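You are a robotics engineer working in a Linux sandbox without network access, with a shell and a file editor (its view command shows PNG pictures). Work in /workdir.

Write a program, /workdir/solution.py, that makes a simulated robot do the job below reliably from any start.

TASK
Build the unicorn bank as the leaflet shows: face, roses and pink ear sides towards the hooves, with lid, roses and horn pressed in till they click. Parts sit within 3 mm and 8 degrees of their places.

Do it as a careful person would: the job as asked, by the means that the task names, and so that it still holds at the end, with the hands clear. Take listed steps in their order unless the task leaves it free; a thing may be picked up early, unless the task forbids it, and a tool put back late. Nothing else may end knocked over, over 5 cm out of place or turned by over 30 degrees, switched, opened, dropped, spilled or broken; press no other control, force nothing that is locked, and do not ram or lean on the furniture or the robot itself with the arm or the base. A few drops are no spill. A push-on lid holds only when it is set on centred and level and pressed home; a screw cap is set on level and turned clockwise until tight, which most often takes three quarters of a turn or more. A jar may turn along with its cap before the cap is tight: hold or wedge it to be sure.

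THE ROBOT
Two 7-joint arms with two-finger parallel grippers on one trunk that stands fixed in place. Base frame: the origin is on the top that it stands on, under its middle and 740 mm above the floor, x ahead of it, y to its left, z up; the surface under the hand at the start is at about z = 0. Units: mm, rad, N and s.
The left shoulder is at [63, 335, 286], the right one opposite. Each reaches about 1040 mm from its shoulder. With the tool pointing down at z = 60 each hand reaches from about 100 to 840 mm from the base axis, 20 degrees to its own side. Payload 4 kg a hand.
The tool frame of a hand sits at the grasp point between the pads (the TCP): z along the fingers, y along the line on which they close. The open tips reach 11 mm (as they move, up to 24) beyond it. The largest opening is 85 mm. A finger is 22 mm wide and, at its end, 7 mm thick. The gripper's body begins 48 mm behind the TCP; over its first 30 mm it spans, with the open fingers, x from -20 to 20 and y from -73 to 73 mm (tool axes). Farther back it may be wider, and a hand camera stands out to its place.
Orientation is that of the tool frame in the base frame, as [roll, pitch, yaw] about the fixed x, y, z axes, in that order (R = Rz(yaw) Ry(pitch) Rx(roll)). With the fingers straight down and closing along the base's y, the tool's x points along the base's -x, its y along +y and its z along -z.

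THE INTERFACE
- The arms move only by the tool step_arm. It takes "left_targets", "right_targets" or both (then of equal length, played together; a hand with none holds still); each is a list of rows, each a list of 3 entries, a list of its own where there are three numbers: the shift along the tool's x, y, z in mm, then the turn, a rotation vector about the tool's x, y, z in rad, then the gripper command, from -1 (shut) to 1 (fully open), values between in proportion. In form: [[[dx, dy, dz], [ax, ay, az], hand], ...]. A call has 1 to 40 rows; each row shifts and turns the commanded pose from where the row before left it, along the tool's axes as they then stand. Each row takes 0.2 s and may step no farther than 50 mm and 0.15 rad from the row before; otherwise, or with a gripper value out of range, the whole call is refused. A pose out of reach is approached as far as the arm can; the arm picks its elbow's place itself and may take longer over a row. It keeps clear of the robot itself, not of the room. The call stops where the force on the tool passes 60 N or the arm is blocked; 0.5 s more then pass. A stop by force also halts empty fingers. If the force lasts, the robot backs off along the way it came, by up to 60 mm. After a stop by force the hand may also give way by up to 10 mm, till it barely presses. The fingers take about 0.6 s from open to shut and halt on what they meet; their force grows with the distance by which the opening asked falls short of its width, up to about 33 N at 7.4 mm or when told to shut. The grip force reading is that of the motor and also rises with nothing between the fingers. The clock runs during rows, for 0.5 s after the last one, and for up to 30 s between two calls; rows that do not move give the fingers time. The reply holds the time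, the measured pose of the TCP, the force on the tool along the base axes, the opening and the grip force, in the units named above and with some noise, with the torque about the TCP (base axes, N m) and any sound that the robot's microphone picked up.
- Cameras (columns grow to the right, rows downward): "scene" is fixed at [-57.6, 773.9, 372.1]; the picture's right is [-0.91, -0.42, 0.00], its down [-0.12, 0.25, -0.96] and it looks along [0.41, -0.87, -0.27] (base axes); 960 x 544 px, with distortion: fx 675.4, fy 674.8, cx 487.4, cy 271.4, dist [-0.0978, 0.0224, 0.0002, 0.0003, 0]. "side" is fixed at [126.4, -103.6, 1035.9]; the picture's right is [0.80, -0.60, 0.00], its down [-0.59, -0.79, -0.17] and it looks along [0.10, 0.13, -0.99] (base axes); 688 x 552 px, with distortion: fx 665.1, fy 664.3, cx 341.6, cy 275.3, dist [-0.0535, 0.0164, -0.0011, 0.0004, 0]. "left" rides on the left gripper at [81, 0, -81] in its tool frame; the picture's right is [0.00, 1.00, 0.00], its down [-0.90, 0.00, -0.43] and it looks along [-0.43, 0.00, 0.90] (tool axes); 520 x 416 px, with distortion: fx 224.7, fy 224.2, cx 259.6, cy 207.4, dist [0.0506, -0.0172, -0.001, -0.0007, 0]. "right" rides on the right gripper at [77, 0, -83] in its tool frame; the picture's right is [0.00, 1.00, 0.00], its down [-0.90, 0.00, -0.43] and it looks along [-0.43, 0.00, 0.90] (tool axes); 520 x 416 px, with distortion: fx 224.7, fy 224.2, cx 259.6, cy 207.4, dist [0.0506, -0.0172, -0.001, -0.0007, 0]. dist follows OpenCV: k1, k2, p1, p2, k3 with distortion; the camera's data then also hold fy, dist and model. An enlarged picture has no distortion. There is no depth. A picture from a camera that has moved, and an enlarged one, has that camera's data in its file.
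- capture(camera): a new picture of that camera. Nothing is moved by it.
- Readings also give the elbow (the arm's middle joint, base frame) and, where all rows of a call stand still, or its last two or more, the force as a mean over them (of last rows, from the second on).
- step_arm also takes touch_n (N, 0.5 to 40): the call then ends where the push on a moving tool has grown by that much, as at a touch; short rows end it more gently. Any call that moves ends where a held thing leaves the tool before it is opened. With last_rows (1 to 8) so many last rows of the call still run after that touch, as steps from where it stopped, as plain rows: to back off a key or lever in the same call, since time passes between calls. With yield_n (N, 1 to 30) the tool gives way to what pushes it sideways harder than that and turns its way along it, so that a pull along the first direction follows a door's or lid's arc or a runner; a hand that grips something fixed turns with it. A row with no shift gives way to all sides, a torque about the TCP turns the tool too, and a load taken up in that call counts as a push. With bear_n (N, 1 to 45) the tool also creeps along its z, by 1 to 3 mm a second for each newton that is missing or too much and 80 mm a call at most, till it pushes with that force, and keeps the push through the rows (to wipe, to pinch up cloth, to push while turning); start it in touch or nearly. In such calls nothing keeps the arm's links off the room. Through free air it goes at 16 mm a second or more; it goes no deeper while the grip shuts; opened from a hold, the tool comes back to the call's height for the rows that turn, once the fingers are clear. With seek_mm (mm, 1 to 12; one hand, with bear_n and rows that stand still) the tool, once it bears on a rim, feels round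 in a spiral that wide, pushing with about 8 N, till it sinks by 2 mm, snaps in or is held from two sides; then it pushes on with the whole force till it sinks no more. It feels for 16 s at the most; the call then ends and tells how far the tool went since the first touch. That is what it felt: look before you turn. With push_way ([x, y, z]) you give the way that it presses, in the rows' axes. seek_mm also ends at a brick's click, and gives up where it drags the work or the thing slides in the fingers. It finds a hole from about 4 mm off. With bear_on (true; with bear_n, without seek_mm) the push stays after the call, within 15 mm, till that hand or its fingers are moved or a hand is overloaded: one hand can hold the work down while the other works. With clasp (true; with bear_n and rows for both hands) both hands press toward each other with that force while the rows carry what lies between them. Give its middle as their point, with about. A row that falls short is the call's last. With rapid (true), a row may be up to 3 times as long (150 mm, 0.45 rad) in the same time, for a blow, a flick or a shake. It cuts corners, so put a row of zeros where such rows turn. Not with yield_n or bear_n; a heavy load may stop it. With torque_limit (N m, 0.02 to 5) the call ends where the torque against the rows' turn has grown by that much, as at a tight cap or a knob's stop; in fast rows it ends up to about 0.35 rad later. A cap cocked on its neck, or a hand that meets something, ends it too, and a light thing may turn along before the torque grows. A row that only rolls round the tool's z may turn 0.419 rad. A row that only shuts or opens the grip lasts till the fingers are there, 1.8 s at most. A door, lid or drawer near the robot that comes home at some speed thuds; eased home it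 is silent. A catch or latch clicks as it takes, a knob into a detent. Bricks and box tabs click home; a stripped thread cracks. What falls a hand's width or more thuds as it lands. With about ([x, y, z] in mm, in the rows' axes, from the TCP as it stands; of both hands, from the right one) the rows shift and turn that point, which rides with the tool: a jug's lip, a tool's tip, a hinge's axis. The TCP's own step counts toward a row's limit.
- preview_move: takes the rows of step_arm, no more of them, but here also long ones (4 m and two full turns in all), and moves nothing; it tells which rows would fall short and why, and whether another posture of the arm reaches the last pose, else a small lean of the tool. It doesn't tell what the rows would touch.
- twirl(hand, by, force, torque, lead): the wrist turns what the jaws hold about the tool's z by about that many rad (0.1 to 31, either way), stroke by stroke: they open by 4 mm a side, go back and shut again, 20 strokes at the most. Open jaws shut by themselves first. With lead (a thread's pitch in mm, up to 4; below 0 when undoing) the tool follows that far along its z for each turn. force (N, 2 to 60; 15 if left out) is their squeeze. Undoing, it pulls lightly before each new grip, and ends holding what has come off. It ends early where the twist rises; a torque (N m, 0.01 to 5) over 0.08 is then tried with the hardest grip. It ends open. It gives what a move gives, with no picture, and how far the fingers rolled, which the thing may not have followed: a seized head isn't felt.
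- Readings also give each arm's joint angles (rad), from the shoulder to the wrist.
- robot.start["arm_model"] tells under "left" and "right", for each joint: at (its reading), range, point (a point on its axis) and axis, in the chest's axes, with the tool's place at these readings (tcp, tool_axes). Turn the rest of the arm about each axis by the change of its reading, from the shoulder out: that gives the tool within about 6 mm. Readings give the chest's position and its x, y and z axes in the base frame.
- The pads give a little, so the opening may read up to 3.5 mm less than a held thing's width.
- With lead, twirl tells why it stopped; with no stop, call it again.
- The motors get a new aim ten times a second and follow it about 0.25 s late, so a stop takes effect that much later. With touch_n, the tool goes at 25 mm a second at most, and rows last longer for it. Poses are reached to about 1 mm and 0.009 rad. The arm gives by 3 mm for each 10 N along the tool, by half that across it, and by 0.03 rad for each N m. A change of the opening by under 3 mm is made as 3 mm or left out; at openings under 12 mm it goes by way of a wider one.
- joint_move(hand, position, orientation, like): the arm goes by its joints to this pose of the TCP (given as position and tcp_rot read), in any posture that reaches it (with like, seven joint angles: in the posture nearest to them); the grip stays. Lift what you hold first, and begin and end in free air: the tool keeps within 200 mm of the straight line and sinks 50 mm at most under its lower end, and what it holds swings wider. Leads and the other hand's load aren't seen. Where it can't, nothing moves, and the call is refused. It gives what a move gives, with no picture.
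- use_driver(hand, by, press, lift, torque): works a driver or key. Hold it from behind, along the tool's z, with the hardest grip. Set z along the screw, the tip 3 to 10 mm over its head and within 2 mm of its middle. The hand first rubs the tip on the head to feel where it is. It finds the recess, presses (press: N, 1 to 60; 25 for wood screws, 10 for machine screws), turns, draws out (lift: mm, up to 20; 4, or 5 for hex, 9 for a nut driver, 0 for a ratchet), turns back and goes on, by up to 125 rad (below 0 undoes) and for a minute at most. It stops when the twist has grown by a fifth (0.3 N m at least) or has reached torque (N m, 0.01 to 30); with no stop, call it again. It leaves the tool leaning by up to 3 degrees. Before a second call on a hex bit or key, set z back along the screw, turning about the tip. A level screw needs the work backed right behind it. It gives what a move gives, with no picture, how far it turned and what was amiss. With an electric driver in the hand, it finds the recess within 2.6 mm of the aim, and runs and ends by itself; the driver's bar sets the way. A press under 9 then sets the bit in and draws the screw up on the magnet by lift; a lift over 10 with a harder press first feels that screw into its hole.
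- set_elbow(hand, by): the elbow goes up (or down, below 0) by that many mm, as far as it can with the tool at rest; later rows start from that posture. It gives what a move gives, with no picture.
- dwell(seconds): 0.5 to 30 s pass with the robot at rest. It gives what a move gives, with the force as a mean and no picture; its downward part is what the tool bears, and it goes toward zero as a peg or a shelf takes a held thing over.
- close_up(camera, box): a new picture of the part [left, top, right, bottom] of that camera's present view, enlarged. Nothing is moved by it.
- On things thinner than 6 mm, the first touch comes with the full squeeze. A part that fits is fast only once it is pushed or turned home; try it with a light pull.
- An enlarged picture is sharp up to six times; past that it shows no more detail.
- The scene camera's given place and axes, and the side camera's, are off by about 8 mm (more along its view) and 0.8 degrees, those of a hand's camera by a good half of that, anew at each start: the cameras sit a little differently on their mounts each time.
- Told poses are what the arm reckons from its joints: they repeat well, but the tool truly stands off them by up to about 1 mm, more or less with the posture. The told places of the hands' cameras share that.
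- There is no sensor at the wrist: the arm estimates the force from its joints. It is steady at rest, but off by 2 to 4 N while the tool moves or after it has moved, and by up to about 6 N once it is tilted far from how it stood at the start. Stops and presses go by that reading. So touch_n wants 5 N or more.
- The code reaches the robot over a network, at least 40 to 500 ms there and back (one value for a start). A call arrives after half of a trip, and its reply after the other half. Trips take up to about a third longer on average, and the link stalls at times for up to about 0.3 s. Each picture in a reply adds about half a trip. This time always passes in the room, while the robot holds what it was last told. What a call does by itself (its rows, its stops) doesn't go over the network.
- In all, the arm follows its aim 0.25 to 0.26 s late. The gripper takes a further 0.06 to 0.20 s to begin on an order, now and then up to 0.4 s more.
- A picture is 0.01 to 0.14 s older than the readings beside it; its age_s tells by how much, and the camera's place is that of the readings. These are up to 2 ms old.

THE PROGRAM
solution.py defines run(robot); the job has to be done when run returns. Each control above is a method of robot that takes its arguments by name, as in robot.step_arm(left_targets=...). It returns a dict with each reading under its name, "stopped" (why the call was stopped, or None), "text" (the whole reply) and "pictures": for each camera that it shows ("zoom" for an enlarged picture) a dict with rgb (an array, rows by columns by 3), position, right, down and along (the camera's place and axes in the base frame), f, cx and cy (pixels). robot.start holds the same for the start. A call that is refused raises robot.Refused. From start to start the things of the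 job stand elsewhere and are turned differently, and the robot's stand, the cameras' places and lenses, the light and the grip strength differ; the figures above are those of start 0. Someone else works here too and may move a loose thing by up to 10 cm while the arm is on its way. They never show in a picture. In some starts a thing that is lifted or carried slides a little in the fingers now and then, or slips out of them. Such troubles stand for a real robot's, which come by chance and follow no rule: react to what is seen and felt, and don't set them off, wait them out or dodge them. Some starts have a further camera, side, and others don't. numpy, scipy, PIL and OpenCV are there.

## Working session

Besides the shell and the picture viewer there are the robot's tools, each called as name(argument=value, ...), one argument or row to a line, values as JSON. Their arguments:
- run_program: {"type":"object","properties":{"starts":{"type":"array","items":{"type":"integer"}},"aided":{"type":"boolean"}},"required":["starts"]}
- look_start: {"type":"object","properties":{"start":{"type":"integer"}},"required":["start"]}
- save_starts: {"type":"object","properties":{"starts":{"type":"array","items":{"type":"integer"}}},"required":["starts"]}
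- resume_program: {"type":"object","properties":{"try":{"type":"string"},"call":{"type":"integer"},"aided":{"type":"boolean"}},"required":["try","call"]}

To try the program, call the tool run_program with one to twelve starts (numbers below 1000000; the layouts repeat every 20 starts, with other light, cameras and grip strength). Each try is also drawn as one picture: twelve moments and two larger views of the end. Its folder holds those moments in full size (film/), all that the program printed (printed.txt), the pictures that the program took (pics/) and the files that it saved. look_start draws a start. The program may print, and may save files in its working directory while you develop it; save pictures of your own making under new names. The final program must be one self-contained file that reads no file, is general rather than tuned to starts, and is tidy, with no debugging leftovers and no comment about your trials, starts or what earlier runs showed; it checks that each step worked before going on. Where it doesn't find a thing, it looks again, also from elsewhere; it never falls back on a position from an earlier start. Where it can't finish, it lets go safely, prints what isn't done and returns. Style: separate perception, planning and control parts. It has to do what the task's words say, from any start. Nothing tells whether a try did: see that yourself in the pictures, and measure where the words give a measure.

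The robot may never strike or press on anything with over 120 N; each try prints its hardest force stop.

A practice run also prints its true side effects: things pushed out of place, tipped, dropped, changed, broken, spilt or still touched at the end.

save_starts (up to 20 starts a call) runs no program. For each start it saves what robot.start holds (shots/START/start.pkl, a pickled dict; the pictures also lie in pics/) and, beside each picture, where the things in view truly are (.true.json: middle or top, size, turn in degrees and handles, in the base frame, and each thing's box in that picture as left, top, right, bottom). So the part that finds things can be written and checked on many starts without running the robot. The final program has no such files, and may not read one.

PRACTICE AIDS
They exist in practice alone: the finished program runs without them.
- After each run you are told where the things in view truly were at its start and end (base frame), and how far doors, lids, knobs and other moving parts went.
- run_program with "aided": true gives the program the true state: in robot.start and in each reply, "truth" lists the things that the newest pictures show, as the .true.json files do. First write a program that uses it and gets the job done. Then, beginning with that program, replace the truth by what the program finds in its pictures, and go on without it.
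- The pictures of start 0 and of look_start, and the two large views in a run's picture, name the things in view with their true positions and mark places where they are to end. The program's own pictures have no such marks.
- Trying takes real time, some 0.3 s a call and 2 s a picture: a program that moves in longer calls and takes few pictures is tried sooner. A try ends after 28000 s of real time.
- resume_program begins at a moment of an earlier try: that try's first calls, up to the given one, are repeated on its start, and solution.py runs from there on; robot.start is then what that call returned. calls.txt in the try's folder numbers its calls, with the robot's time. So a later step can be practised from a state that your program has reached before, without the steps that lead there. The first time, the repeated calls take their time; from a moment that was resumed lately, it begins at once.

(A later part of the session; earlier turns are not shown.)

```bash
cd /workdir && for s in 126 128; do echo == $s; awk '/DROP/{f=1} f' runs/051_start$s/trace.txt | grep -v -E '^ *[0-9]+ +(fit (lid|cup)|read|leave|#|seated)' | cut -c1-150 | head -70; done; sed -n 312,346p src/c_finders.py
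```

```text
== 126
 352 DROP horn [254.  16. 140.]
 355 !! horn: it has left the fingers
 357 survey ['horn'] [1362s]
 370  fit horn [252.5  -2.9  79.2] yaw -3.8 tilt 2.5 [-0.04 -0.02  1.  ] 0.67 [ 2.4 -5.6 -2.4]
 370 advance left horn [1397s]
 372  fit horn [250.5  14.8 105.4] yaw 6.5 tilt 102.1 [ 0.14 -0.97 -0.21] 0.63 [ 0.1 -0.3  0.7]
 374  fit horn [250.5  14.3 105.9] yaw -0.8 tilt 101.8 [ 0.14 -0.97 -0.21] 0.46 [0.2 0.2 0. ]
 374   building_grasps None 16.7s
 374   building_grasps None 13.0s
 374   shifting_grasps None 7.0s
 374   shifting_grasps None 6.9s
 374 slide left horn [1454s]
 383  fit horn [248.5  10.2 109. ] yaw 3.8 tilt 74.6 [ 0.32 -0.91  0.27] 0.22 [ -2.3   2.9 -14.4]
 383 !! horn: the horn is not where it was seen
 383 survey ['horn'] [1509s]
 399  fit horn [255.2  -0.5  71.8] yaw 4.0 tilt 3.1 [-0.05 -0.03  1.  ] 0.77 [ 2.9 -3.8  5. ]
 399 advance left horn [1550s]
 401  fit horn [0. 0. 0.] yaw 0.0 tilt 0.0 [0. 0. 1.] 0.0 [257.   -5.   76.8]
 401 !! horn: the horn is not where it was seen
 401 survey ['horn'] [1554s]
 416  fit horn [255.1  -0.9  69.8] yaw -1.3 tilt 3.2 [-0.05 -0.03  1.  ] 0.73 [ 3.  -3.3  7. ]
 416 advance left horn [1595s]
 418  fit horn [0. 0. 0.] yaw 0.0 tilt 0.0 [0. 0. 1.] 0.0 [257.   -5.   76.8]
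 418 !! horn: the horn is not where it was seen
 418 survey ['horn'] [1599s]
 433  fit horn [255.3  -0.6  71.6] yaw -2.7 tilt 3.2 [-0.05 -0.02  1.  ] 0.75 [ 3.  -3.8  5.1]
 433 advance left horn [1638s]
 435  fit horn [0. 0. 0.] yaw 0.0 tilt 0.0 [0. 0. 1.] 0.0 [257.   -5.   76.8]
 435 !! horn: the horn is not where it was seen
 435 survey ['horn'] [1641s]
 451  fit horn [255.1  -0.   73.6] yaw 5.3 tilt 3.2 [-0.05 -0.03  1.  ] 0.8 [ 3.1 -4.3  3.2]
 451 advance left horn [1681s]
 453  fit horn [0. 0. 0.] yaw 0.0 tilt 0.0 [0. 0. 1.] 0.0 [257.   -5.   76.8]
 453 !! horn: the horn is not where it was seen
 453 survey ['horn'] [1686s]
 469  fit horn [255.2  -1.2  69.4] yaw 4.9 tilt 3.2 [-0.05 -0.02  1.  ] 0.8 [ 3.1 -3.3  7.4]
 469 advance left horn [1727s]
 471  fit horn [0. 0. 0.] yaw 0.0 tilt 0.0 [0. 0. 1.] 0.0 [257.   -5.   76.8]
 471 !! horn: the horn is not where it was seen
 471 survey ['horn'] [1732s]
 486  fit horn [252.7  18.  104.5] yaw -0.7 tilt 100.9 [ 0.15 -0.97 -0.19] 0.7 [0.7 0.5 1.1]
 486 advance left horn [1772s]
 488  fit horn [253.   18.7 105.5] yaw -5.2 tilt 101.7 [ 0.15 -0.97 -0.2 ] 0.59 [ 0.4 -0.2  0.4]
 490  fit horn [253.1  18.7 105.3] yaw 2.8 tilt 101.6 [ 0.15 -0.97 -0.2 ] 0.41 [ 0.4 -0.2  0.6]
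 490   building_grasps None 16.1s
 490   building_grasps None 11.6s
 490   shifting_grasps None 6.9s
 490   shifting_grasps None 8.9s
 490 slide left horn [1835s]
 500  fit horn [252.5   1.8 103.4] yaw -2.0 tilt 54.6 [0.26 0.77 0.58] 0.19 [ -1.7 -22.5 -16.4]
 500 !! horn: the horn is not where it was seen
 500 survey ['horn'] [1895s]
 516  fit horn [253.3  20.5 105.5] yaw 4.4 tilt 101.3 [ 0.15 -0.97 -0.2 ] 0.71 [0.1 1.  0.2]
 516 advance left horn [1945s]
 518  fit horn [253.5  21.5 104.9] yaw -5.6 tilt 101.3 [ 0.15 -0.97 -0.2 ] 0.56 [-0.   0.   0.8]
 520  fit horn [253.3  20.8 105.6] yaw 6.5 tilt 101.7 [ 0.15 -0.97 -0.2 ] 0.43 [0.1 0.7 0.3]
 520   building_grasps None 16.0s
 520   building_grasps None 15.9s
 520   shifting_grasps None 9.2s
 520   shifting_grasps None 7.6s
 520 slide left horn [2008s]
 520 !! horn: there is no way to slide it
 520 advance right horn [2013s]
 525  fit horn [250.2  25.3 113.9] yaw 1.8 tilt 100.6 [ 0.15 -0.97 -0.18] 0.43 [ 3.2 -3.8 -8.4]
 527  fit horn [253.3  22.5 106.7] yaw 1.9 tilt 101.7 [ 0.14 -0.97 -0.2 ] 0.33 [ 0.3 -1.  -0.8]
 527 !! horn: the horn is not where it was seen
 527 survey ['horn'] [2082s]
 542  fit horn [253.3  20.7 104.7] yaw 2.2 tilt 101.3 [ 0.15 -0.97 -0.2 ] 0.7 [0.1 0.8 1. ]
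 542 advance right horn [2135s]
 547  fit horn [253.8  20.9 106.3] yaw 1.5 tilt 101.9 [ 0.15 -0.97 -0.21] 0.72 [-0.6  0.5 -0.3]
== 128
 420 DROP horn [309. 152. 135.]
 423 !! horn: it has left the fingers
 425 survey ['horn'] [1661s]
 438  fit horn [304.9 152.2 101.8] yaw 2.3 tilt 50.8 [ 0.62 -0.46  0.63] 0.67 [ 0.  -0.  -1.1]
 438 advance left horn [1701s]
 440  fit horn [304.7 152.1 101.1] yaw 2.5 tilt 51.7 [ 0.63 -0.47  0.62] 0.59 [ 0.   0.3 -0.1]
 443  fit horn [304.9 152.4 102. ] yaw 18.4 tilt 51.9 [ 0.63 -0.48  0.62] 0.6 [-0.   0.2 -1. ]
 443   building_grasps None 14.7s
 443   building_grasps None 12.7s
 443   shifting_grasps (200, 8.2, 30) 4.6s
 443 pick left horn [1748s]
 445  grasp [ 3.53 -1.27 42.25] point [ 0.67 -0.24 -0.71] cam [ 0.67 -0.24  0.71] tilt 28
 446 !! horn: the horn has moved
 446 advance left horn [1784s]
 448  fit horn [304.4 152.4  99.1] yaw 1.6 tilt 51.5 [ 0.63 -0.46  0.62] 0.59 [ 0.3 -0.1  1.8]
 450  fit horn [305.  152.2 101.7] yaw -18.5 tilt 52.2 [ 0.63 -0.48  0.61] 0.55 [-0.3  0.3 -0.6]
 450   building_grasps None 16.1s
 450   building_grasps None 13.3s
 450   shifting_grasps (204, 8.2, 30) 3.3s
 450 pick left horn [1836s]
 451  grasp [ 3.58  1.13 42.25] point [ 0.67  0.21 -0.71] cam [0.67 0.21 0.71] tilt 28
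 452 !! horn: the horn has moved
 452 advance left horn [1870s]
 454  fit horn [304.7 152.3 101.8] yaw 0.7 tilt 51.0 [ 0.62 -0.46  0.63] 0.58 [ 0.2 -0.1 -1.1]
 456  fit horn [304.8 152.3 102. ] yaw -5.0 tilt 52.2 [ 0.63 -0.48  0.61] 0.61 [-0.   0.2 -0.9]
 456   building_grasps None 19.4s
 456   building_grasps None 14.8s
 456   shifting_grasps (198, 8.2, 30) 3.2s
 456 pick left horn [1929s]
 457  grasp [ 3.74  0.26 42.25] point [ 0.71  0.05 -0.71] cam [0.71 0.05 0.71] tilt 28
 458 !! horn: the horn has moved
 458 advance left horn [1959s]
 460  fit horn [304.4 152.4  99. ] yaw -3.5 tilt 52.4 [ 0.64 -0.47  0.61] 0.61 [0.2 0.1 2.2]
 462  fit horn [304.7 152.5 101.7] yaw -5.6 tilt 52.1 [ 0.63 -0.47  0.61] 0.6 [-0.  -0.  -0.6]
 462   building_grasps None 21.3s
 462   building_grasps None 11.5s
 462   shifting_grasps (190, 8.2, 30) 3.0s
 462 pick left horn [2014s]
 463  grasp [ 3.74  0.31 42.25] point [ 0.7   0.06 -0.71] cam [0.7  0.06 0.71] tilt 28
 464 !! horn: the horn has moved
 464 advance left horn [2056s]
 466  fit horn [304.7 152.2 102.2] yaw 1.2 tilt 51.1 [ 0.62 -0.46  0.63] 0.58 [ 0.1  0.1 -1.4]
 468  fit horn [304.6 152.2 101.6] yaw -5.2 tilt 52.2 [ 0.63 -0.48  0.61] 0.62 [ 0.1  0.3 -0.5]
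 468   building_grasps None 15.6s
 468   building_grasps None 11.6s
 468   shifting_grasps (190, 8.2, 30) 2.9s
 468 pick left horn [2115s]
 469  grasp [ 3.74  0.28 42.25] point [ 0.71  0.05 -0.71] cam [0.71 0.05 0.71] tilt 28
 470 !! horn: the horn has moved
 470 advance left horn [2147s]
 472  fit horn [304.7 152.6 101.9] yaw 1.8 tilt 51.3 [ 0.62 -0.47  0.63] 0.58 [ 0.2 -0.3 -1.1]
 474  fit horn [304.9 152.3 101.6] yaw 9.6 tilt 52.1 [ 0.63 -0.48  0.61] 0.56 [-0.2  0.2 -0.4]
 474   building_grasps (1, 8.8, 30) 17.0s
 474 pick left horn [2182s]
 475  grasp [ 2.98 -1.25 27.23] point [ 0.71 -0.3  -0.64] cam [-0.59  0.25 -0.77] tilt 19
 476  confirm [-0.14 -0.13  0.  ]
 487 set_in left horn [2244s]
 488  held horn [  6.28   1.88 -13.84] [-2.  29.   2.3] op 19.2 sh 0.96 0.15
 488 !! horn: the horn does not show in the fingers
 488 lay_down left [2247s]
 496 advance left horn [2356s]
 498  fit horn [0. 0. 0.] yaw 0.0 tilt 0.0 [0. 0. 1.] 0.0 [333.  157.   76.8]
 498 !! horn: the horn is not where it was seen
 498 survey ['horn'] [2361s]
 515  fit horn [313.7 170.2 103.2] yaw 0.4 tilt 101.1 [ 0.8  -0.57 -0.19] 0.76 [0.  0.7 2.5]
 515 advance left horn [2416s]
 517  fit horn [312.9 170.8 104.7] yaw -3.5 tilt 101.4 [ 0.79 -0.57 -0.2 ] 0.62 [0.8 0.1 1.1]
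 519  fit horn [314.  170.4 106.2] yaw -13.0 tilt 101.9 [ 0.79 -0.57 -0.21] 0.59 [-0.3  0.5 -0.2]
 519   building_grasps None 27.6s
 519   building_grasps None 17.6s
    """The patch of a horn that has fallen on the lid, where it may lie across the yellow rose."""
    rose = placed(lid @ frame(place=SEATS["yellow"]), SHAPES["rose"])
    mask = colour_mask(view.past(map(boxes_of, rose), 1), *peg_colour("horn"), LID_SEAT + 4)
    pieces = [blob.mask for blob in blobs(view, mask, LID_SEAT + 20, 25, 1600)
              if norm((blob.place - lid[:3, 3])[:2]) < LID_RADIUS + 25]
    whole = np.zeros_like(mask)
    if pieces:
        cv2.fillConvexPoly(whole, cv2.convexHull(cv2.findNonZero(np.uint8(sum(pieces)))), 1)
    return blobs(view, whole, LID_SEAT + 20, 200, 1600)


def fit_peg_part(view, name, blob):
    """The pose of the rose or horn that best explains a patch of its colour."""
    if name == "horn":
        way = long_axis(view, blob)[1]
        axes = [turn(Z * yaw) @ way + Z * rise for yaw in (-0.1, 0, 0.1) for rise in (-0.2, 0.15)]
        if blob.place[2] > LID_SEAT:    # there it may lean on the other parts, or stand
            axes += [side * way + Z * rise for side in (1, -1) for rise in (0.4, 0.7, 1.5)] + [Z]
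        solids, middle = [HORN_SOLID], 21.0
    else:
        axes = [heading(yaw * DEG) + Z * rise for rise, step in ((0.05, 15), (1, 30))
                for yaw in range(0, 360, step)] + [Z, -Z]
        solids, middle = [DISC_SOLID, PETAL_SOLID], 7.5
    model, freedom = peg_model(name), np.array([4, 4, 4, 0.1, 0.1, 0.1])
    fits = [Fit(axis_frame(blob.place - middle * unit(axis), axis), 0) for axis in axes]
    for reaches, kept in (((2.5, 1.8, 1.2), 6), ((2, 1.2, 0.8, 0.6), 1)):
        fits = [fit_outline(model, fit.pose, [view], reaches, freedom) for fit in fits]
        fits.sort(key=lambda fit: -fit.support * overlap(view, fit.pose, solids, blob.mask) ** 2)
        fits = fits[:kept]
    return fits[0]


def colour_share(view, name, pose):
    """How much of a rose or the horn at that pose shows in its colour."""
    points = apply(pose, solid_of([(3, 6), (8, 6), (13, 4)] if name != "horn" else
```

```bash
cd /workdir/dev && python3 pv.py 4 440 051_start125:449,454,500,704 051_start121:425,464,469,660 && echo ok; cat pv.py
```

```text
ok
"""pv.py cols width run:call,call ..."""
from lib import *
cols,w=int(sys.argv[1]),int(sys.argv[2]);ims=[]
for a in sys.argv[3:]:
    r,ks=a.split(':');run='/workdir/runs/'+r
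    LOG=pickle.load(open(run+'/log.pkl','rb'));F=dict(zip([l[0] for l in LOG],sorted(glob.glob(run+'/pics/*_zoom.png'),key=lambda f:int(os.path.basename(f).split('_')[0]))[-len(LOG):]))
    for k in ks.split(','):
        im=cv2.imread(F[int(k)]);cv2.putText(im,f'{r[-8:]}:{k}',(4,24),0,.8,(0,255,0),2);ims.append(im)
mont(ims,cols=cols,size=(w,int(w*.8)))
```

View /workdir/dev/v.png

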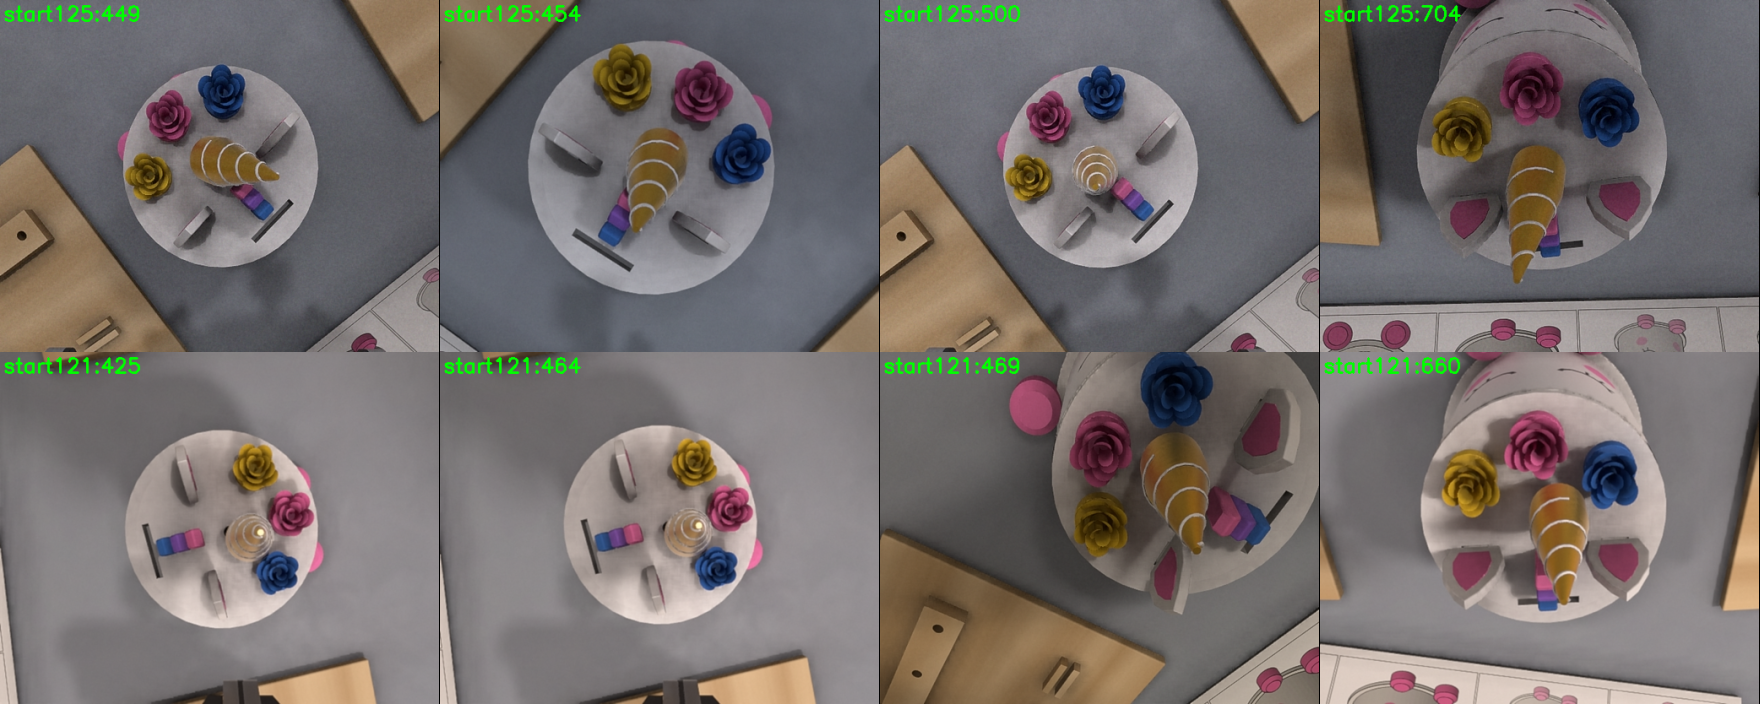

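```bash
cd /workdir && for s in 126 128; do echo == $s; awk '/DROP/{f=1} f' runs/051_start$s/trace.txt | grep -v -E '^ *[0-9]+ +(fit (lid|cup)|read|leave|#|seated|survey|advance|building|shifting)' | cut -c1-130 | awk -v s=$s '($1>547 && s==126)||($1>519 && s==128)' | head -75; done
```

```text
== 126
 550  fit horn [253.8  20.9 106.3] yaw 5.8 tilt 101.7 [ 0.15 -0.97 -0.2 ] 0.6 [-0.5  0.5 -0.4]
 550 slide right horn [2204s]
 550 !! horn: there is no way to slide it
 557  fit horn [253.7  21.4 105.1] yaw 16.8 tilt 101.6 [ 0.14 -0.97 -0.2 ] 0.62 [-0.2  0.1  0.8]
 559  fit horn [253.3  20.8 105.8] yaw -4.3 tilt 101.7 [ 0.15 -0.97 -0.2 ] 0.44 [0.1 0.7 0.1]
 559 slide left horn [2298s]
 559 !! horn: there is no way to slide it
 565  fit horn [253.9  20.6 105.9] yaw -6.7 tilt 101.8 [ 0.15 -0.97 -0.2 ] 0.74 [-0.6  0.8 -0. ]
 568  fit horn [253.9  20.7 106.2] yaw -5.2 tilt 101.8 [ 0.15 -0.97 -0.2 ] 0.52 [-0.5  0.8 -0.2]
 568 slide right horn [2422s]
 578  fit horn [256.6  39.6 117.4] yaw 1.6 tilt 99.8 [ 0.15 -0.97 -0.17] 0.3 [ -0.3 -12.  -12.3]
 578 !! horn: the horn is not where it was seen
 592  fit horn [255.9  27.3 104.5] yaw 2.0 tilt 101.3 [ 0.14 -0.97 -0.2 ] 0.71 [0.7 0.2 1.3]
 596  fit horn [252.9  31.8 113.4] yaw 14.5 tilt 100.6 [ 0.14 -0.97 -0.18] 0.42 [ 3.8 -4.2 -7.9]
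 598  fit horn [255.8  28.8 106.6] yaw 10.9 tilt 101.5 [ 0.13 -0.97 -0.2 ] 0.3 [ 1.  -1.3 -0.8]
 598 !! horn: the horn is not where it was seen
 598 check left ['pink', 'blue', 'yellow', 'left ear', 'right ear'] [2573s]
 609  fit horn [256.4  27.3 104.9] yaw 7.0 tilt 101.7 [ 0.14 -0.97 -0.2 ] 0.74 [0.2 0.2 1. ]
 611  fit horn [256.3  27.3 105.8] yaw 40.7 tilt 102.1 [ 0.14 -0.97 -0.21] 0.55 [0.3 0.2 0.3]
 611 slide left horn [2688s]
 611 !! horn: there is no way to slide it
 616  fit horn [256.2  27.2 106.1] yaw 1.4 tilt 101.9 [ 0.14 -0.97 -0.21] 0.66 [ 0.3  0.3 -0.1]
 618  fit horn [256.2  27.2 106.3] yaw -22.2 tilt 101.9 [ 0.14 -0.97 -0.21] 0.53 [ 0.4  0.3 -0.3]
 618 slide right horn [2795s]
 618 !! horn: there is no way to slide it
 625  fit horn [255.8  28.1 105.2] yaw 19.2 tilt 101.9 [ 0.14 -0.97 -0.21] 0.63 [ 0.8 -0.6  0.8]
 627  fit horn [255.7  28.  105.8] yaw 53.1 tilt 102.1 [ 0.14 -0.97 -0.21] 0.42 [ 0.9 -0.5  0.3]
 627 slide left horn [2924s]
 627 !! horn: there is no way to slide it
 633  fit horn [256.3  27.1 105.3] yaw -14.3 tilt 101.6 [ 0.14 -0.97 -0.2 ] 0.71 [0.2 0.4 0.6]
 635  fit horn [256.1  27.1 106.3] yaw 2.6 tilt 101.7 [ 0.14 -0.97 -0.2 ] 0.52 [ 0.4  0.4 -0.4]
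 635 slide right horn [3033s]
 635 !! horn: there is no way to slide it
 642  fit horn [255.7  27.9 105.6] yaw -14.7 tilt 101.9 [ 0.14 -0.97 -0.21] 0.62 [ 0.9 -0.4  0.4]
 644  fit horn [255.7  27.9 105.6] yaw -22.7 tilt 101.8 [ 0.14 -0.97 -0.2 ] 0.43 [ 0.9 -0.4  0.4]
 644 slide left horn [3133s]
 654  fit horn [256.   27.4 105.7] yaw -2.1 tilt 102.0 [ 0.14 -0.97 -0.21] 0.67 [0.6 0.  0.3]
 656  fit horn [256.   27.5 106. ] yaw 6.9 tilt 102.2 [ 0.14 -0.97 -0.21] 0.55 [0.6 0.  0.2]
 656 slide left horn [3256s]
 665  fit horn [256.2  29.8 104.8] yaw 12.9 tilt 101.3 [ 0.15 -0.97 -0.2 ] 0.62 [0.3 0.7 0.9]
 667  fit horn [256.5  29.9 106.9] yaw 1.9 tilt 102.1 [ 0.14 -0.97 -0.21] 0.51 [ 0.   0.5 -0.8]
 667 slide left horn [3379s]
 667 !! horn: there is no way to slide it
 672  fit horn [257.   29.3 106.6] yaw 23.0 tilt 102.1 [ 0.15 -0.97 -0.21] 0.65 [-0.6  1.1 -0.5]
 674  fit horn [257.1  29.4 106.3] yaw 18.9 tilt 101.7 [ 0.15 -0.97 -0.2 ] 0.49 [-0.7  1.  -0.4]
 674 slide right horn [3507s]
 674 !! horn: there is no way to slide it
 681  fit horn [256.6  30.1 105.1] yaw 1.9 tilt 101.7 [ 0.15 -0.97 -0.2 ] 0.62 [-0.1  0.4  0.8]
 683  fit horn [256.5  30.1 105.5] yaw -1.5 tilt 101.8 [ 0.15 -0.97 -0.2 ] 0.43 [-0.   0.4  0.4]
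 683 slide left horn [3631s]
 683 !! horn: there is no way to slide it
 689  fit horn [257.2  29.9 106.4] yaw 20.0 tilt 102.3 [ 0.15 -0.97 -0.21] 0.66 [-0.8  0.5 -0.3]
 691  fit horn [257.2  29.7 106.6] yaw 21.6 tilt 101.6 [ 0.15 -0.97 -0.2 ] 0.51 [-0.8  0.7 -0.7]
 691 slide right horn [3724s]
 691 !! horn: there is no way to slide it
 698  fit horn [256.8  29.9 105.5] yaw 18.7 tilt 101.7 [ 0.15 -0.97 -0.2 ] 0.64 [-0.4  0.6  0.4]
 700  fit horn [256.8  29.8 105.9] yaw 57.5 tilt 101.8 [ 0.15 -0.97 -0.2 ] 0.5 [-0.4  0.6  0.1]
 700 slide left horn [3794s]
 700 !! horn: there is no way to slide it
 706  fit horn [257.  30. 106.] yaw -5.5 tilt 101.8 [ 0.15 -0.97 -0.2 ] 0.63 [-0.6  0.5 -0. ]
 708  fit horn [257.   29.8 106.1] yaw -21.3 tilt 101.5 [ 0.15 -0.97 -0.2 ] 0.49 [-0.6  0.7 -0.3]
 708 slide right horn [3871s]
 708 !! horn: there is no way to slide it
 715  fit horn [256.7  30.5 105.3] yaw -3.0 tilt 102.0 [ 0.15 -0.97 -0.21] 0.63 [-0.2 -0.   0.7]
 717  fit horn [256.6  30.4 105.8] yaw -18.5 tilt 102.1 [ 0.15 -0.97 -0.21] 0.44 [-0.1  0.   0.2]
 717 slide left horn [3973s]
 717 !! horn: there is no way to slide it
 723  fit horn [257.   29.6 106.8] yaw 2.5 tilt 102.3 [ 0.15 -0.97 -0.21] 0.66 [-0.6  0.8 -0.6]
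 725  fit horn [257.1  29.7 106.3] yaw 8.9 tilt 101.6 [ 0.15 -0.97 -0.2 ] 0.52 [-0.7  0.8 -0.4]
 725 slide right horn [4072s]
 725 !! horn: there is no way to slide it
 732  fit horn [256.5  30.2 105.9] yaw 20.6 tilt 102.0 [ 0.15 -0.97 -0.21] 0.64 [-0.   0.3  0.1]
 734  fit horn [256.5  30.2 105.9] yaw 23.1 tilt 101.9 [ 0.15 -0.97 -0.21] 0.4 [-0.   0.3  0.1]
 734 slide left horn [4191s]
 734 !! horn: there is no way to slide it
== 128
 524  fit horn [312.9 170.1 104.9] yaw -1.7 tilt 100.9 [ 0.8  -0.57 -0.19] 0.65 [0.6 0.6 0.7]
 527  fit horn [312.9 170.3 104.7] yaw -25.9 tilt 101.3 [ 0.8  -0.57 -0.2 ] 0.32 [0.7 0.4 1. ]
 527 !! horn: the horn is not where it was seen
 540  fit horn [314.  170.3 104.2] yaw 0.9 tilt 101.5 [ 0.8  -0.57 -0.2 ] 0.77 [-0.3  0.6  1.6]
 546  fit horn [312.8 170.3 104.7] yaw 0.1 tilt 100.6 [ 0.8  -0.57 -0.18] 0.62 [0.7 0.4 0.8]
 549  fit horn [313.6 169.7 106.1] yaw 6.0 tilt 98.7 [ 0.81 -0.57 -0.15] 0.33 [-0.1  1.2 -1.4]
 549 !! horn: the horn is not where it was seen
 561  fit horn [314.1 170.4 103.1] yaw -12.1 tilt 101.1 [ 0.8  -0.57 -0.19] 0.74 [-0.5  0.4  2.6]
 567  fit horn [312.6 170.5 104.6] yaw -4.6 tilt 101.1 [ 0.8  -0.57 -0.19] 0.63 [0.9 0.2 1.1]
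 570  fit horn [310.9 172.1 101.4] yaw 8.6 tilt 107.4 [ 0.78 -0.54 -0.3 ] 0.31 [ 3.1 -1.9  6.8]
 570 !! horn: the horn is not where it was seen
 582  fit horn [313.8 170.2 102.8] yaw -9.5 tilt 101.2 [ 0.8  -0.57 -0.19] 0.73 [-0.1  0.7  2.9]
 588  fit horn [312.7 170.1 105.1] yaw 2.8 tilt 100.8 [ 0.8  -0.57 -0.19] 0.62 [0.8 0.6 0.4]
 591  fit horn [312.6 170.3 104.9] yaw 6.0 tilt 101.4 [ 0.8  -0.56 -0.2 ] 0.33 [1.  0.4 0.9]
 591 !! horn: the horn is not where it was seen
 603  fit horn [313.5 170.2 103.8] yaw -3.5 tilt 101.4 [ 0.79 -0.57 -0.2 ] 0.73 [0.2 0.8 2. ]
 609  fit horn [312.9 170.5 104.5] yaw 8.6 tilt 100.8 [ 0.8  -0.57 -0.19] 0.64 [0.6 0.2 1.1]
 612  fit horn [314.2 169.4 106.4] yaw 23.8 tilt 99.5 [ 0.81 -0.57 -0.16] 0.31 [-0.8  1.3 -1.4]
 612 !! horn: the horn is not where it was seen
 612 check left ['pink', 'blue', 'yellow', 'left ear', 'right ear'] [2853s]
 624  fit horn [313.9 170.4 105.8] yaw -3.5 tilt 100.3 [ 0.8  -0.57 -0.18] 0.58 [-0.3  0.5 -0.5]
 628  fit right ear [0. 0. 0.] yaw 0.0 tilt 0.0  0.0 [347.  199.   94.2]
 628 !! right ear: the right ear is not where it was seen
 652  fit right ear [402.6 260.7   6.4] yaw -137.4 tilt 92.5  0.95 [ 1.2 -1.5 -3.9]
 655  fit right ear [403.6 259.4  -0.9] yaw -145.2 tilt 84.8  0.93 [ 0.3 -0.1  1.6]
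 655  fit right ear [403.8 259.7   2. ] yaw -138.7 tilt 90.0  0.79 [ 0.1 -0.4 -0. ]
 655 pick left right ear [3009s]
 658  grasp [ 0.   -7.87  4.31] point [ 0.    0.71 -0.71] cam [-0.   -0.71 -0.71] tilt 45
 659  confirm [0. 0. 0.]
 666 lay_down left [3047s]
 675  fit right ear [449.9 188.8   2. ] yaw 179.1 tilt 81.3  0.91 [ 1.  -0.2 -2.1]
 675  fit right ear [450.  189.2   2. ] yaw -179.7 tilt 90.0  0.81 [ 0.9 -0.4 -0. ]
 675 !! right ear: it is left to the right hand
 681  fit right ear [450.1 189.4   2.7] yaw 179.5 tilt 81.3  0.92 [ 0.7 -0.9 -2.8]
 681  fit right ear [450.1 189.9   2. ] yaw -179.2 tilt 90.0  0.71 [ 0.7 -1.1 -0. ]
 681 pick right right ear [3084s]
 684  grasp [ 0.   -7.87  4.31] point [-0.    0.71 -0.71] cam [-0.   -0.71 -0.71] tilt 45
 685  confirm [0. 0. 0.]
 692 lay_down right [3099s]
 701  fit right ear [451.  117.7   2.7] yaw 179.4 tilt 81.6  0.92 [ 0.   0.9 -2.7]
 701  fit right ear [451.  118.1   2. ] yaw 179.9 tilt 90.0  0.76 [ 0.   0.6 -0. ]
 701 pick right right ear [3123s]
 702  grasp [-0.   -5.61  2.54] point [-0.    0.87 -0.5 ] cam [ 0.   -0.5  -0.87] tilt 30
 703  confirm [0. 0. 0.]
 710 lay_down right [3140s]
 720  fit right ear [164.  187.5   2.8] yaw -151.2 tilt 81.3  0.92 [ 0.3  0.4 -2.9]
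 720  fit right ear [163.8 187.9   2. ] yaw -150.7 tilt 90.0  0.75 [ 0.5  0.1 -0. ]
 720 pick right right ear [3169s]
 721  grasp [ 0.   -5.61  2.54] point [ 0.    0.87 -0.5 ] cam [ 0.   -0.5  -0.87] tilt 30
 722  confirm [0. 0. 0.]
 729 lay_down right [3185s]
 738  fit right ear [172.3 293.5   2.1] yaw 177.9 tilt 82.4  0.93 [ 0.5  0.1 -1.9]
 738  fit right ear [172.4 293.8   2. ] yaw -179.7 tilt 90.0  0.74 [ 0.5 -0.1 -0. ]
 738 pick right right ear [3210s]
 740  grasp [-0.   -7.87  4.31] point [ 0.    0.71 -0.71] cam [-0.   -0.71 -0.71] tilt 45
 741  confirm [0. 0. 0.]
 748 lay_down right [3237s]
 755 !! right ear: the right hand has no grasp for it
 761  fit right ear [159.2 114.    1.8] yaw -120.0 tilt 80.9  0.92 [ 0.4  0.3 -2. ]
 761  fit right ear [158.9 114.1   2. ] yaw -122.0 tilt 90.0  0.76 [ 0.4  0.2 -0. ]
 761 !! right ear: it is left to the right hand
 766  fit right ear [158.8 114.4   2.8] yaw -122.6 tilt 81.1  0.92 [ 0.6 -0.3 -2.9]
 766  fit right ear [158.5 114.6   2. ] yaw -121.8 tilt 90.0  0.73 [ 0.9 -0.4 -0. ]
 766 pick right right ear [3299s]
 767  grasp [-0.   -7.87  4.31] point [-0.    0.71 -0.71] cam [-0.   -0.71 -0.71] tilt 45
 768  confirm [0. 0. 0.]
 775 lay_down right [3320s]
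 785  fit right ear [ 373.8 -232.8    2.8] yaw -150.6 tilt 81.4  0.92 [ 0.3 -0.5 -2.8]
 785  fit right ear [ 373.6 -232.4    2. ] yaw -149.7 tilt 90.0  0.72 [ 0.5 -0.7 -0. ]
 785 pick right right ear [3357s]
 786  grasp [ 0.   -7.87  4.31] point [-0.    0.71 -0.71] cam [-0.   -0.71 -0.71] tilt 45
 787  confirm [0. 0. 0.]
 794 lay_down right [3378s]
 803  fit right ear [ 444.2 -232.3    2.6] yaw -148.8 tilt 81.5  0.93 [-0.   0.  -2.6]
 803  fit right ear [ 444.  -231.9    2. ] yaw -149.6 tilt 90.0  0.77 [ 0.  -0.2 -0. ]
```

```bash
cd /workdir/dev && python3 pv.py 4 440 051_start126:370,372,374,399 051_start128:438,446,476,515 && cat lib.py | head -40; sed -n 1,14p t49.py; grep -n "HORN_BODY\|^PEG\|LID_SEAT =\|LID_RADIUS\|MANE_SIZE\|^SEATS\|HORN_HOLE\|ROSE_HOLES =\|EAR_SLOTS =\|^EXTENTS" -A1 ../src/a_geometry.py | head -50
```

```text
import glob,sys,pickle,json,os
_ns=globals()
for _f in sorted(glob.glob('/workdir/src/[a-y]_*.py')): exec(compile(open(_f).read(),_f,'exec'),_ns)
sys.path.insert(0,'/workdir/dev')
from mont import mont
def tool_of(r,h): return frame(Rotation.from_euler('xyz',r[h+'_tcp_rot']).as_matrix(),r[h+'_position'])
def cams(s):
    d=pickle.load(open(f'/workdir/shots/{s}/start.pkl','rb'))
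    return {h:Camera(d['pictures'][h],tool_of(d,h)) for h in('left','right')}
def truth(s):
    T={}
    for f in glob.glob(f'/workdir/shots/{s%20}/pics/*.true.json'):
        for t in json.load(open(f))['things']: T[(t['name'],tuple(t['centre']))]=t
    return list(T.values())
def true(s,name): return [t for t in truth(s) if name in t['name'] and 'board' not in t['name'].replace(name,'')]
def draw(view,items,k=1):
    im=np.clip(view.rgb[...,::-1],0,255).astype(np.uint8).copy()
    if k!=1: im=cv2.resize(im,None,fx=k,fy=k,interpolation=cv2.INTER_CUBIC)
    for model,pose in items:
        for o in model(view,pose):
            P=apply(pose,o.points);u=(view.project(P)+.5)*k-.5
            for (a,b),s in zip(u,view.sees(P)):
                if 0<=a<im.shape[1]-1 and 0<=b<im.shape[0]-1: im[int(round(b)),int(round(a))]=(0,255,0) if s else (0,0,255)
    return im
def pp(T): return f'{T[:3,3].round(2)} yaw {np.degrees(yaw_of(T)):.1f} tilt {np.degrees(angle_between(T[:3,2],Z)):.1f}'
np.set_printoptions(precision=3,suppress=True,linewidth=170)
SURVEYS={int(f.split('start')[1].split('/')[0]):f for f in sorted(glob.glob('/workdir/runs/0[01][09]_start*/survey.pkl'))}
def told_tool(p,c): return frame(np.column_stack([p[k] for k in('right','down','along')]),p['position'])@inverse(c.mount)
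def survey(s):
    C=cams(s);L=pickle.load(open(SURVEYS[s],'rb'))
    return [(l[0],l[1],View(l[2],C[l[1]],told_tool(l[2],C[l[1]]),[(t,finger_boxes(o)) for t,o in l[3]]),l[4] if len(l)>4 else None) for l in L]
def tpose(t): return level_frame(t['centre'],t['yaw']*DEG)
def run_views(run):
    """views of a run by call number"""
    s=int(run.split('start')[1].split('/')[0]);LOG=pickle.load(open(run+'/log.pkl','rb'));files=sorted(glob.glob(run+'/pics/*_zoom.png'),key=lambda f:int(os.path.basename(f).split('_')[0]))[-len(LOG):];out={}
    def pic(f):
        d=json.load(open(f[:-4]+'.json'));d=d.get('camera',d);d['rgb']=cv2.imread(f)[...,::-1];return d
    import copy
    st=pickle.load(open(run+'/start.pkl' if os.path.exists(run+'/start.pkl') else f'/workdir/shots/{s}/start.pkl','rb'))
    C={h:Camera(st['pictures'][h],tool_of(st,h)) for h in('left','right')}
from lib import *
import time,functools
@functools.lru_cache(None)
def meta(run):
    run='/workdir/runs/'+run;LOG=pickle.load(open(run+'/log.pkl','rb'));files=sorted(glob.glob(run+'/pics/*_zoom.png'),key=lambda f:int(os.path.basename(f).split('_')[0]))[-len(LOG):]
    st=pickle.load(open(run+'/start.pkl','rb'));C={h:Camera(st['pictures'][h],tool_of(st,h)) for h in('left','right')}
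    return {l[0]:(l,f) for l,f in zip(LOG,files)},C,dict(pickle.load(open(run+'/truth.pkl','rb'))[0]),pickle.load(open(run+'/states.pkl','rb'))
def view(run,n):
    M,C,_,_=meta(run);l,f=M[n];d=json.load(open(f[:-4]+'.json'));d=d.get('camera',d);d['rgb']=cv2.imread(f)[...,::-1]
    c=copy.copy(C[l[1]]);c.mount=l[2];c.calibrated=l[6];v=View(d,c,l[4],[]);v.blockers=l[3];v.opening=l[5];v.file=f;v.side=l[1];return v
def state(run,n):
    st=[x for _,x in meta(run)[3] if x['n']<n];return st[-1] if st else None
def dataset(runs):
    out=[]
177:LID_RADIUS, LID_DEPTH, LID_SEAT = 49.0, 13.4, 94.2
178-HOLE_RADIUS, SLOT_SIZE, COIN_SLOT_SIZE = 2.85, (11.5, 4.5), (28.0, 3.5)
--
180:MANE_FOOT, MANE_SIZE = np.array([0, 21.5, 0]), np.array([8.0, 23.0, 24.6])
181-
--
183:ROSE_HOLES = {"blue": (-25.5, -22.5, 0), "pink": (0, -34, 0), "yellow": (25.5, -22.5, 0)}
184:EAR_SLOTS = {"left ear": (-29.1, 9, 0), "right ear": (29.1, 9, 0)}
185:HORN_HOLE = {"horn": (0, -4, 0)}
186:SEATS = {name: np.array(place, float)
187:         for name, place in {**ROSE_HOLES, **EAR_SLOTS, **HORN_HOLE}.items()}
188-
--
199:EXTENTS = {"cup": (45, 95), "sleeve": (-35, 75), "lid": (0, 62), "rose": (3, 24), "ear": (14, 34),
200-           "horn": (22, 44)}
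--
208:PEG_LENGTH = 11.0
209:PEG = [(-11, 1.85), (-10, 2.8), (0, 2.8)]
210-ROSE_DISC = [(0, 9.5), (5.5, 9.5)]
--
212:HORN_BODY = [(0, 10.5), (12.5, 10.5), (59.5, 0.8)]
213-
```

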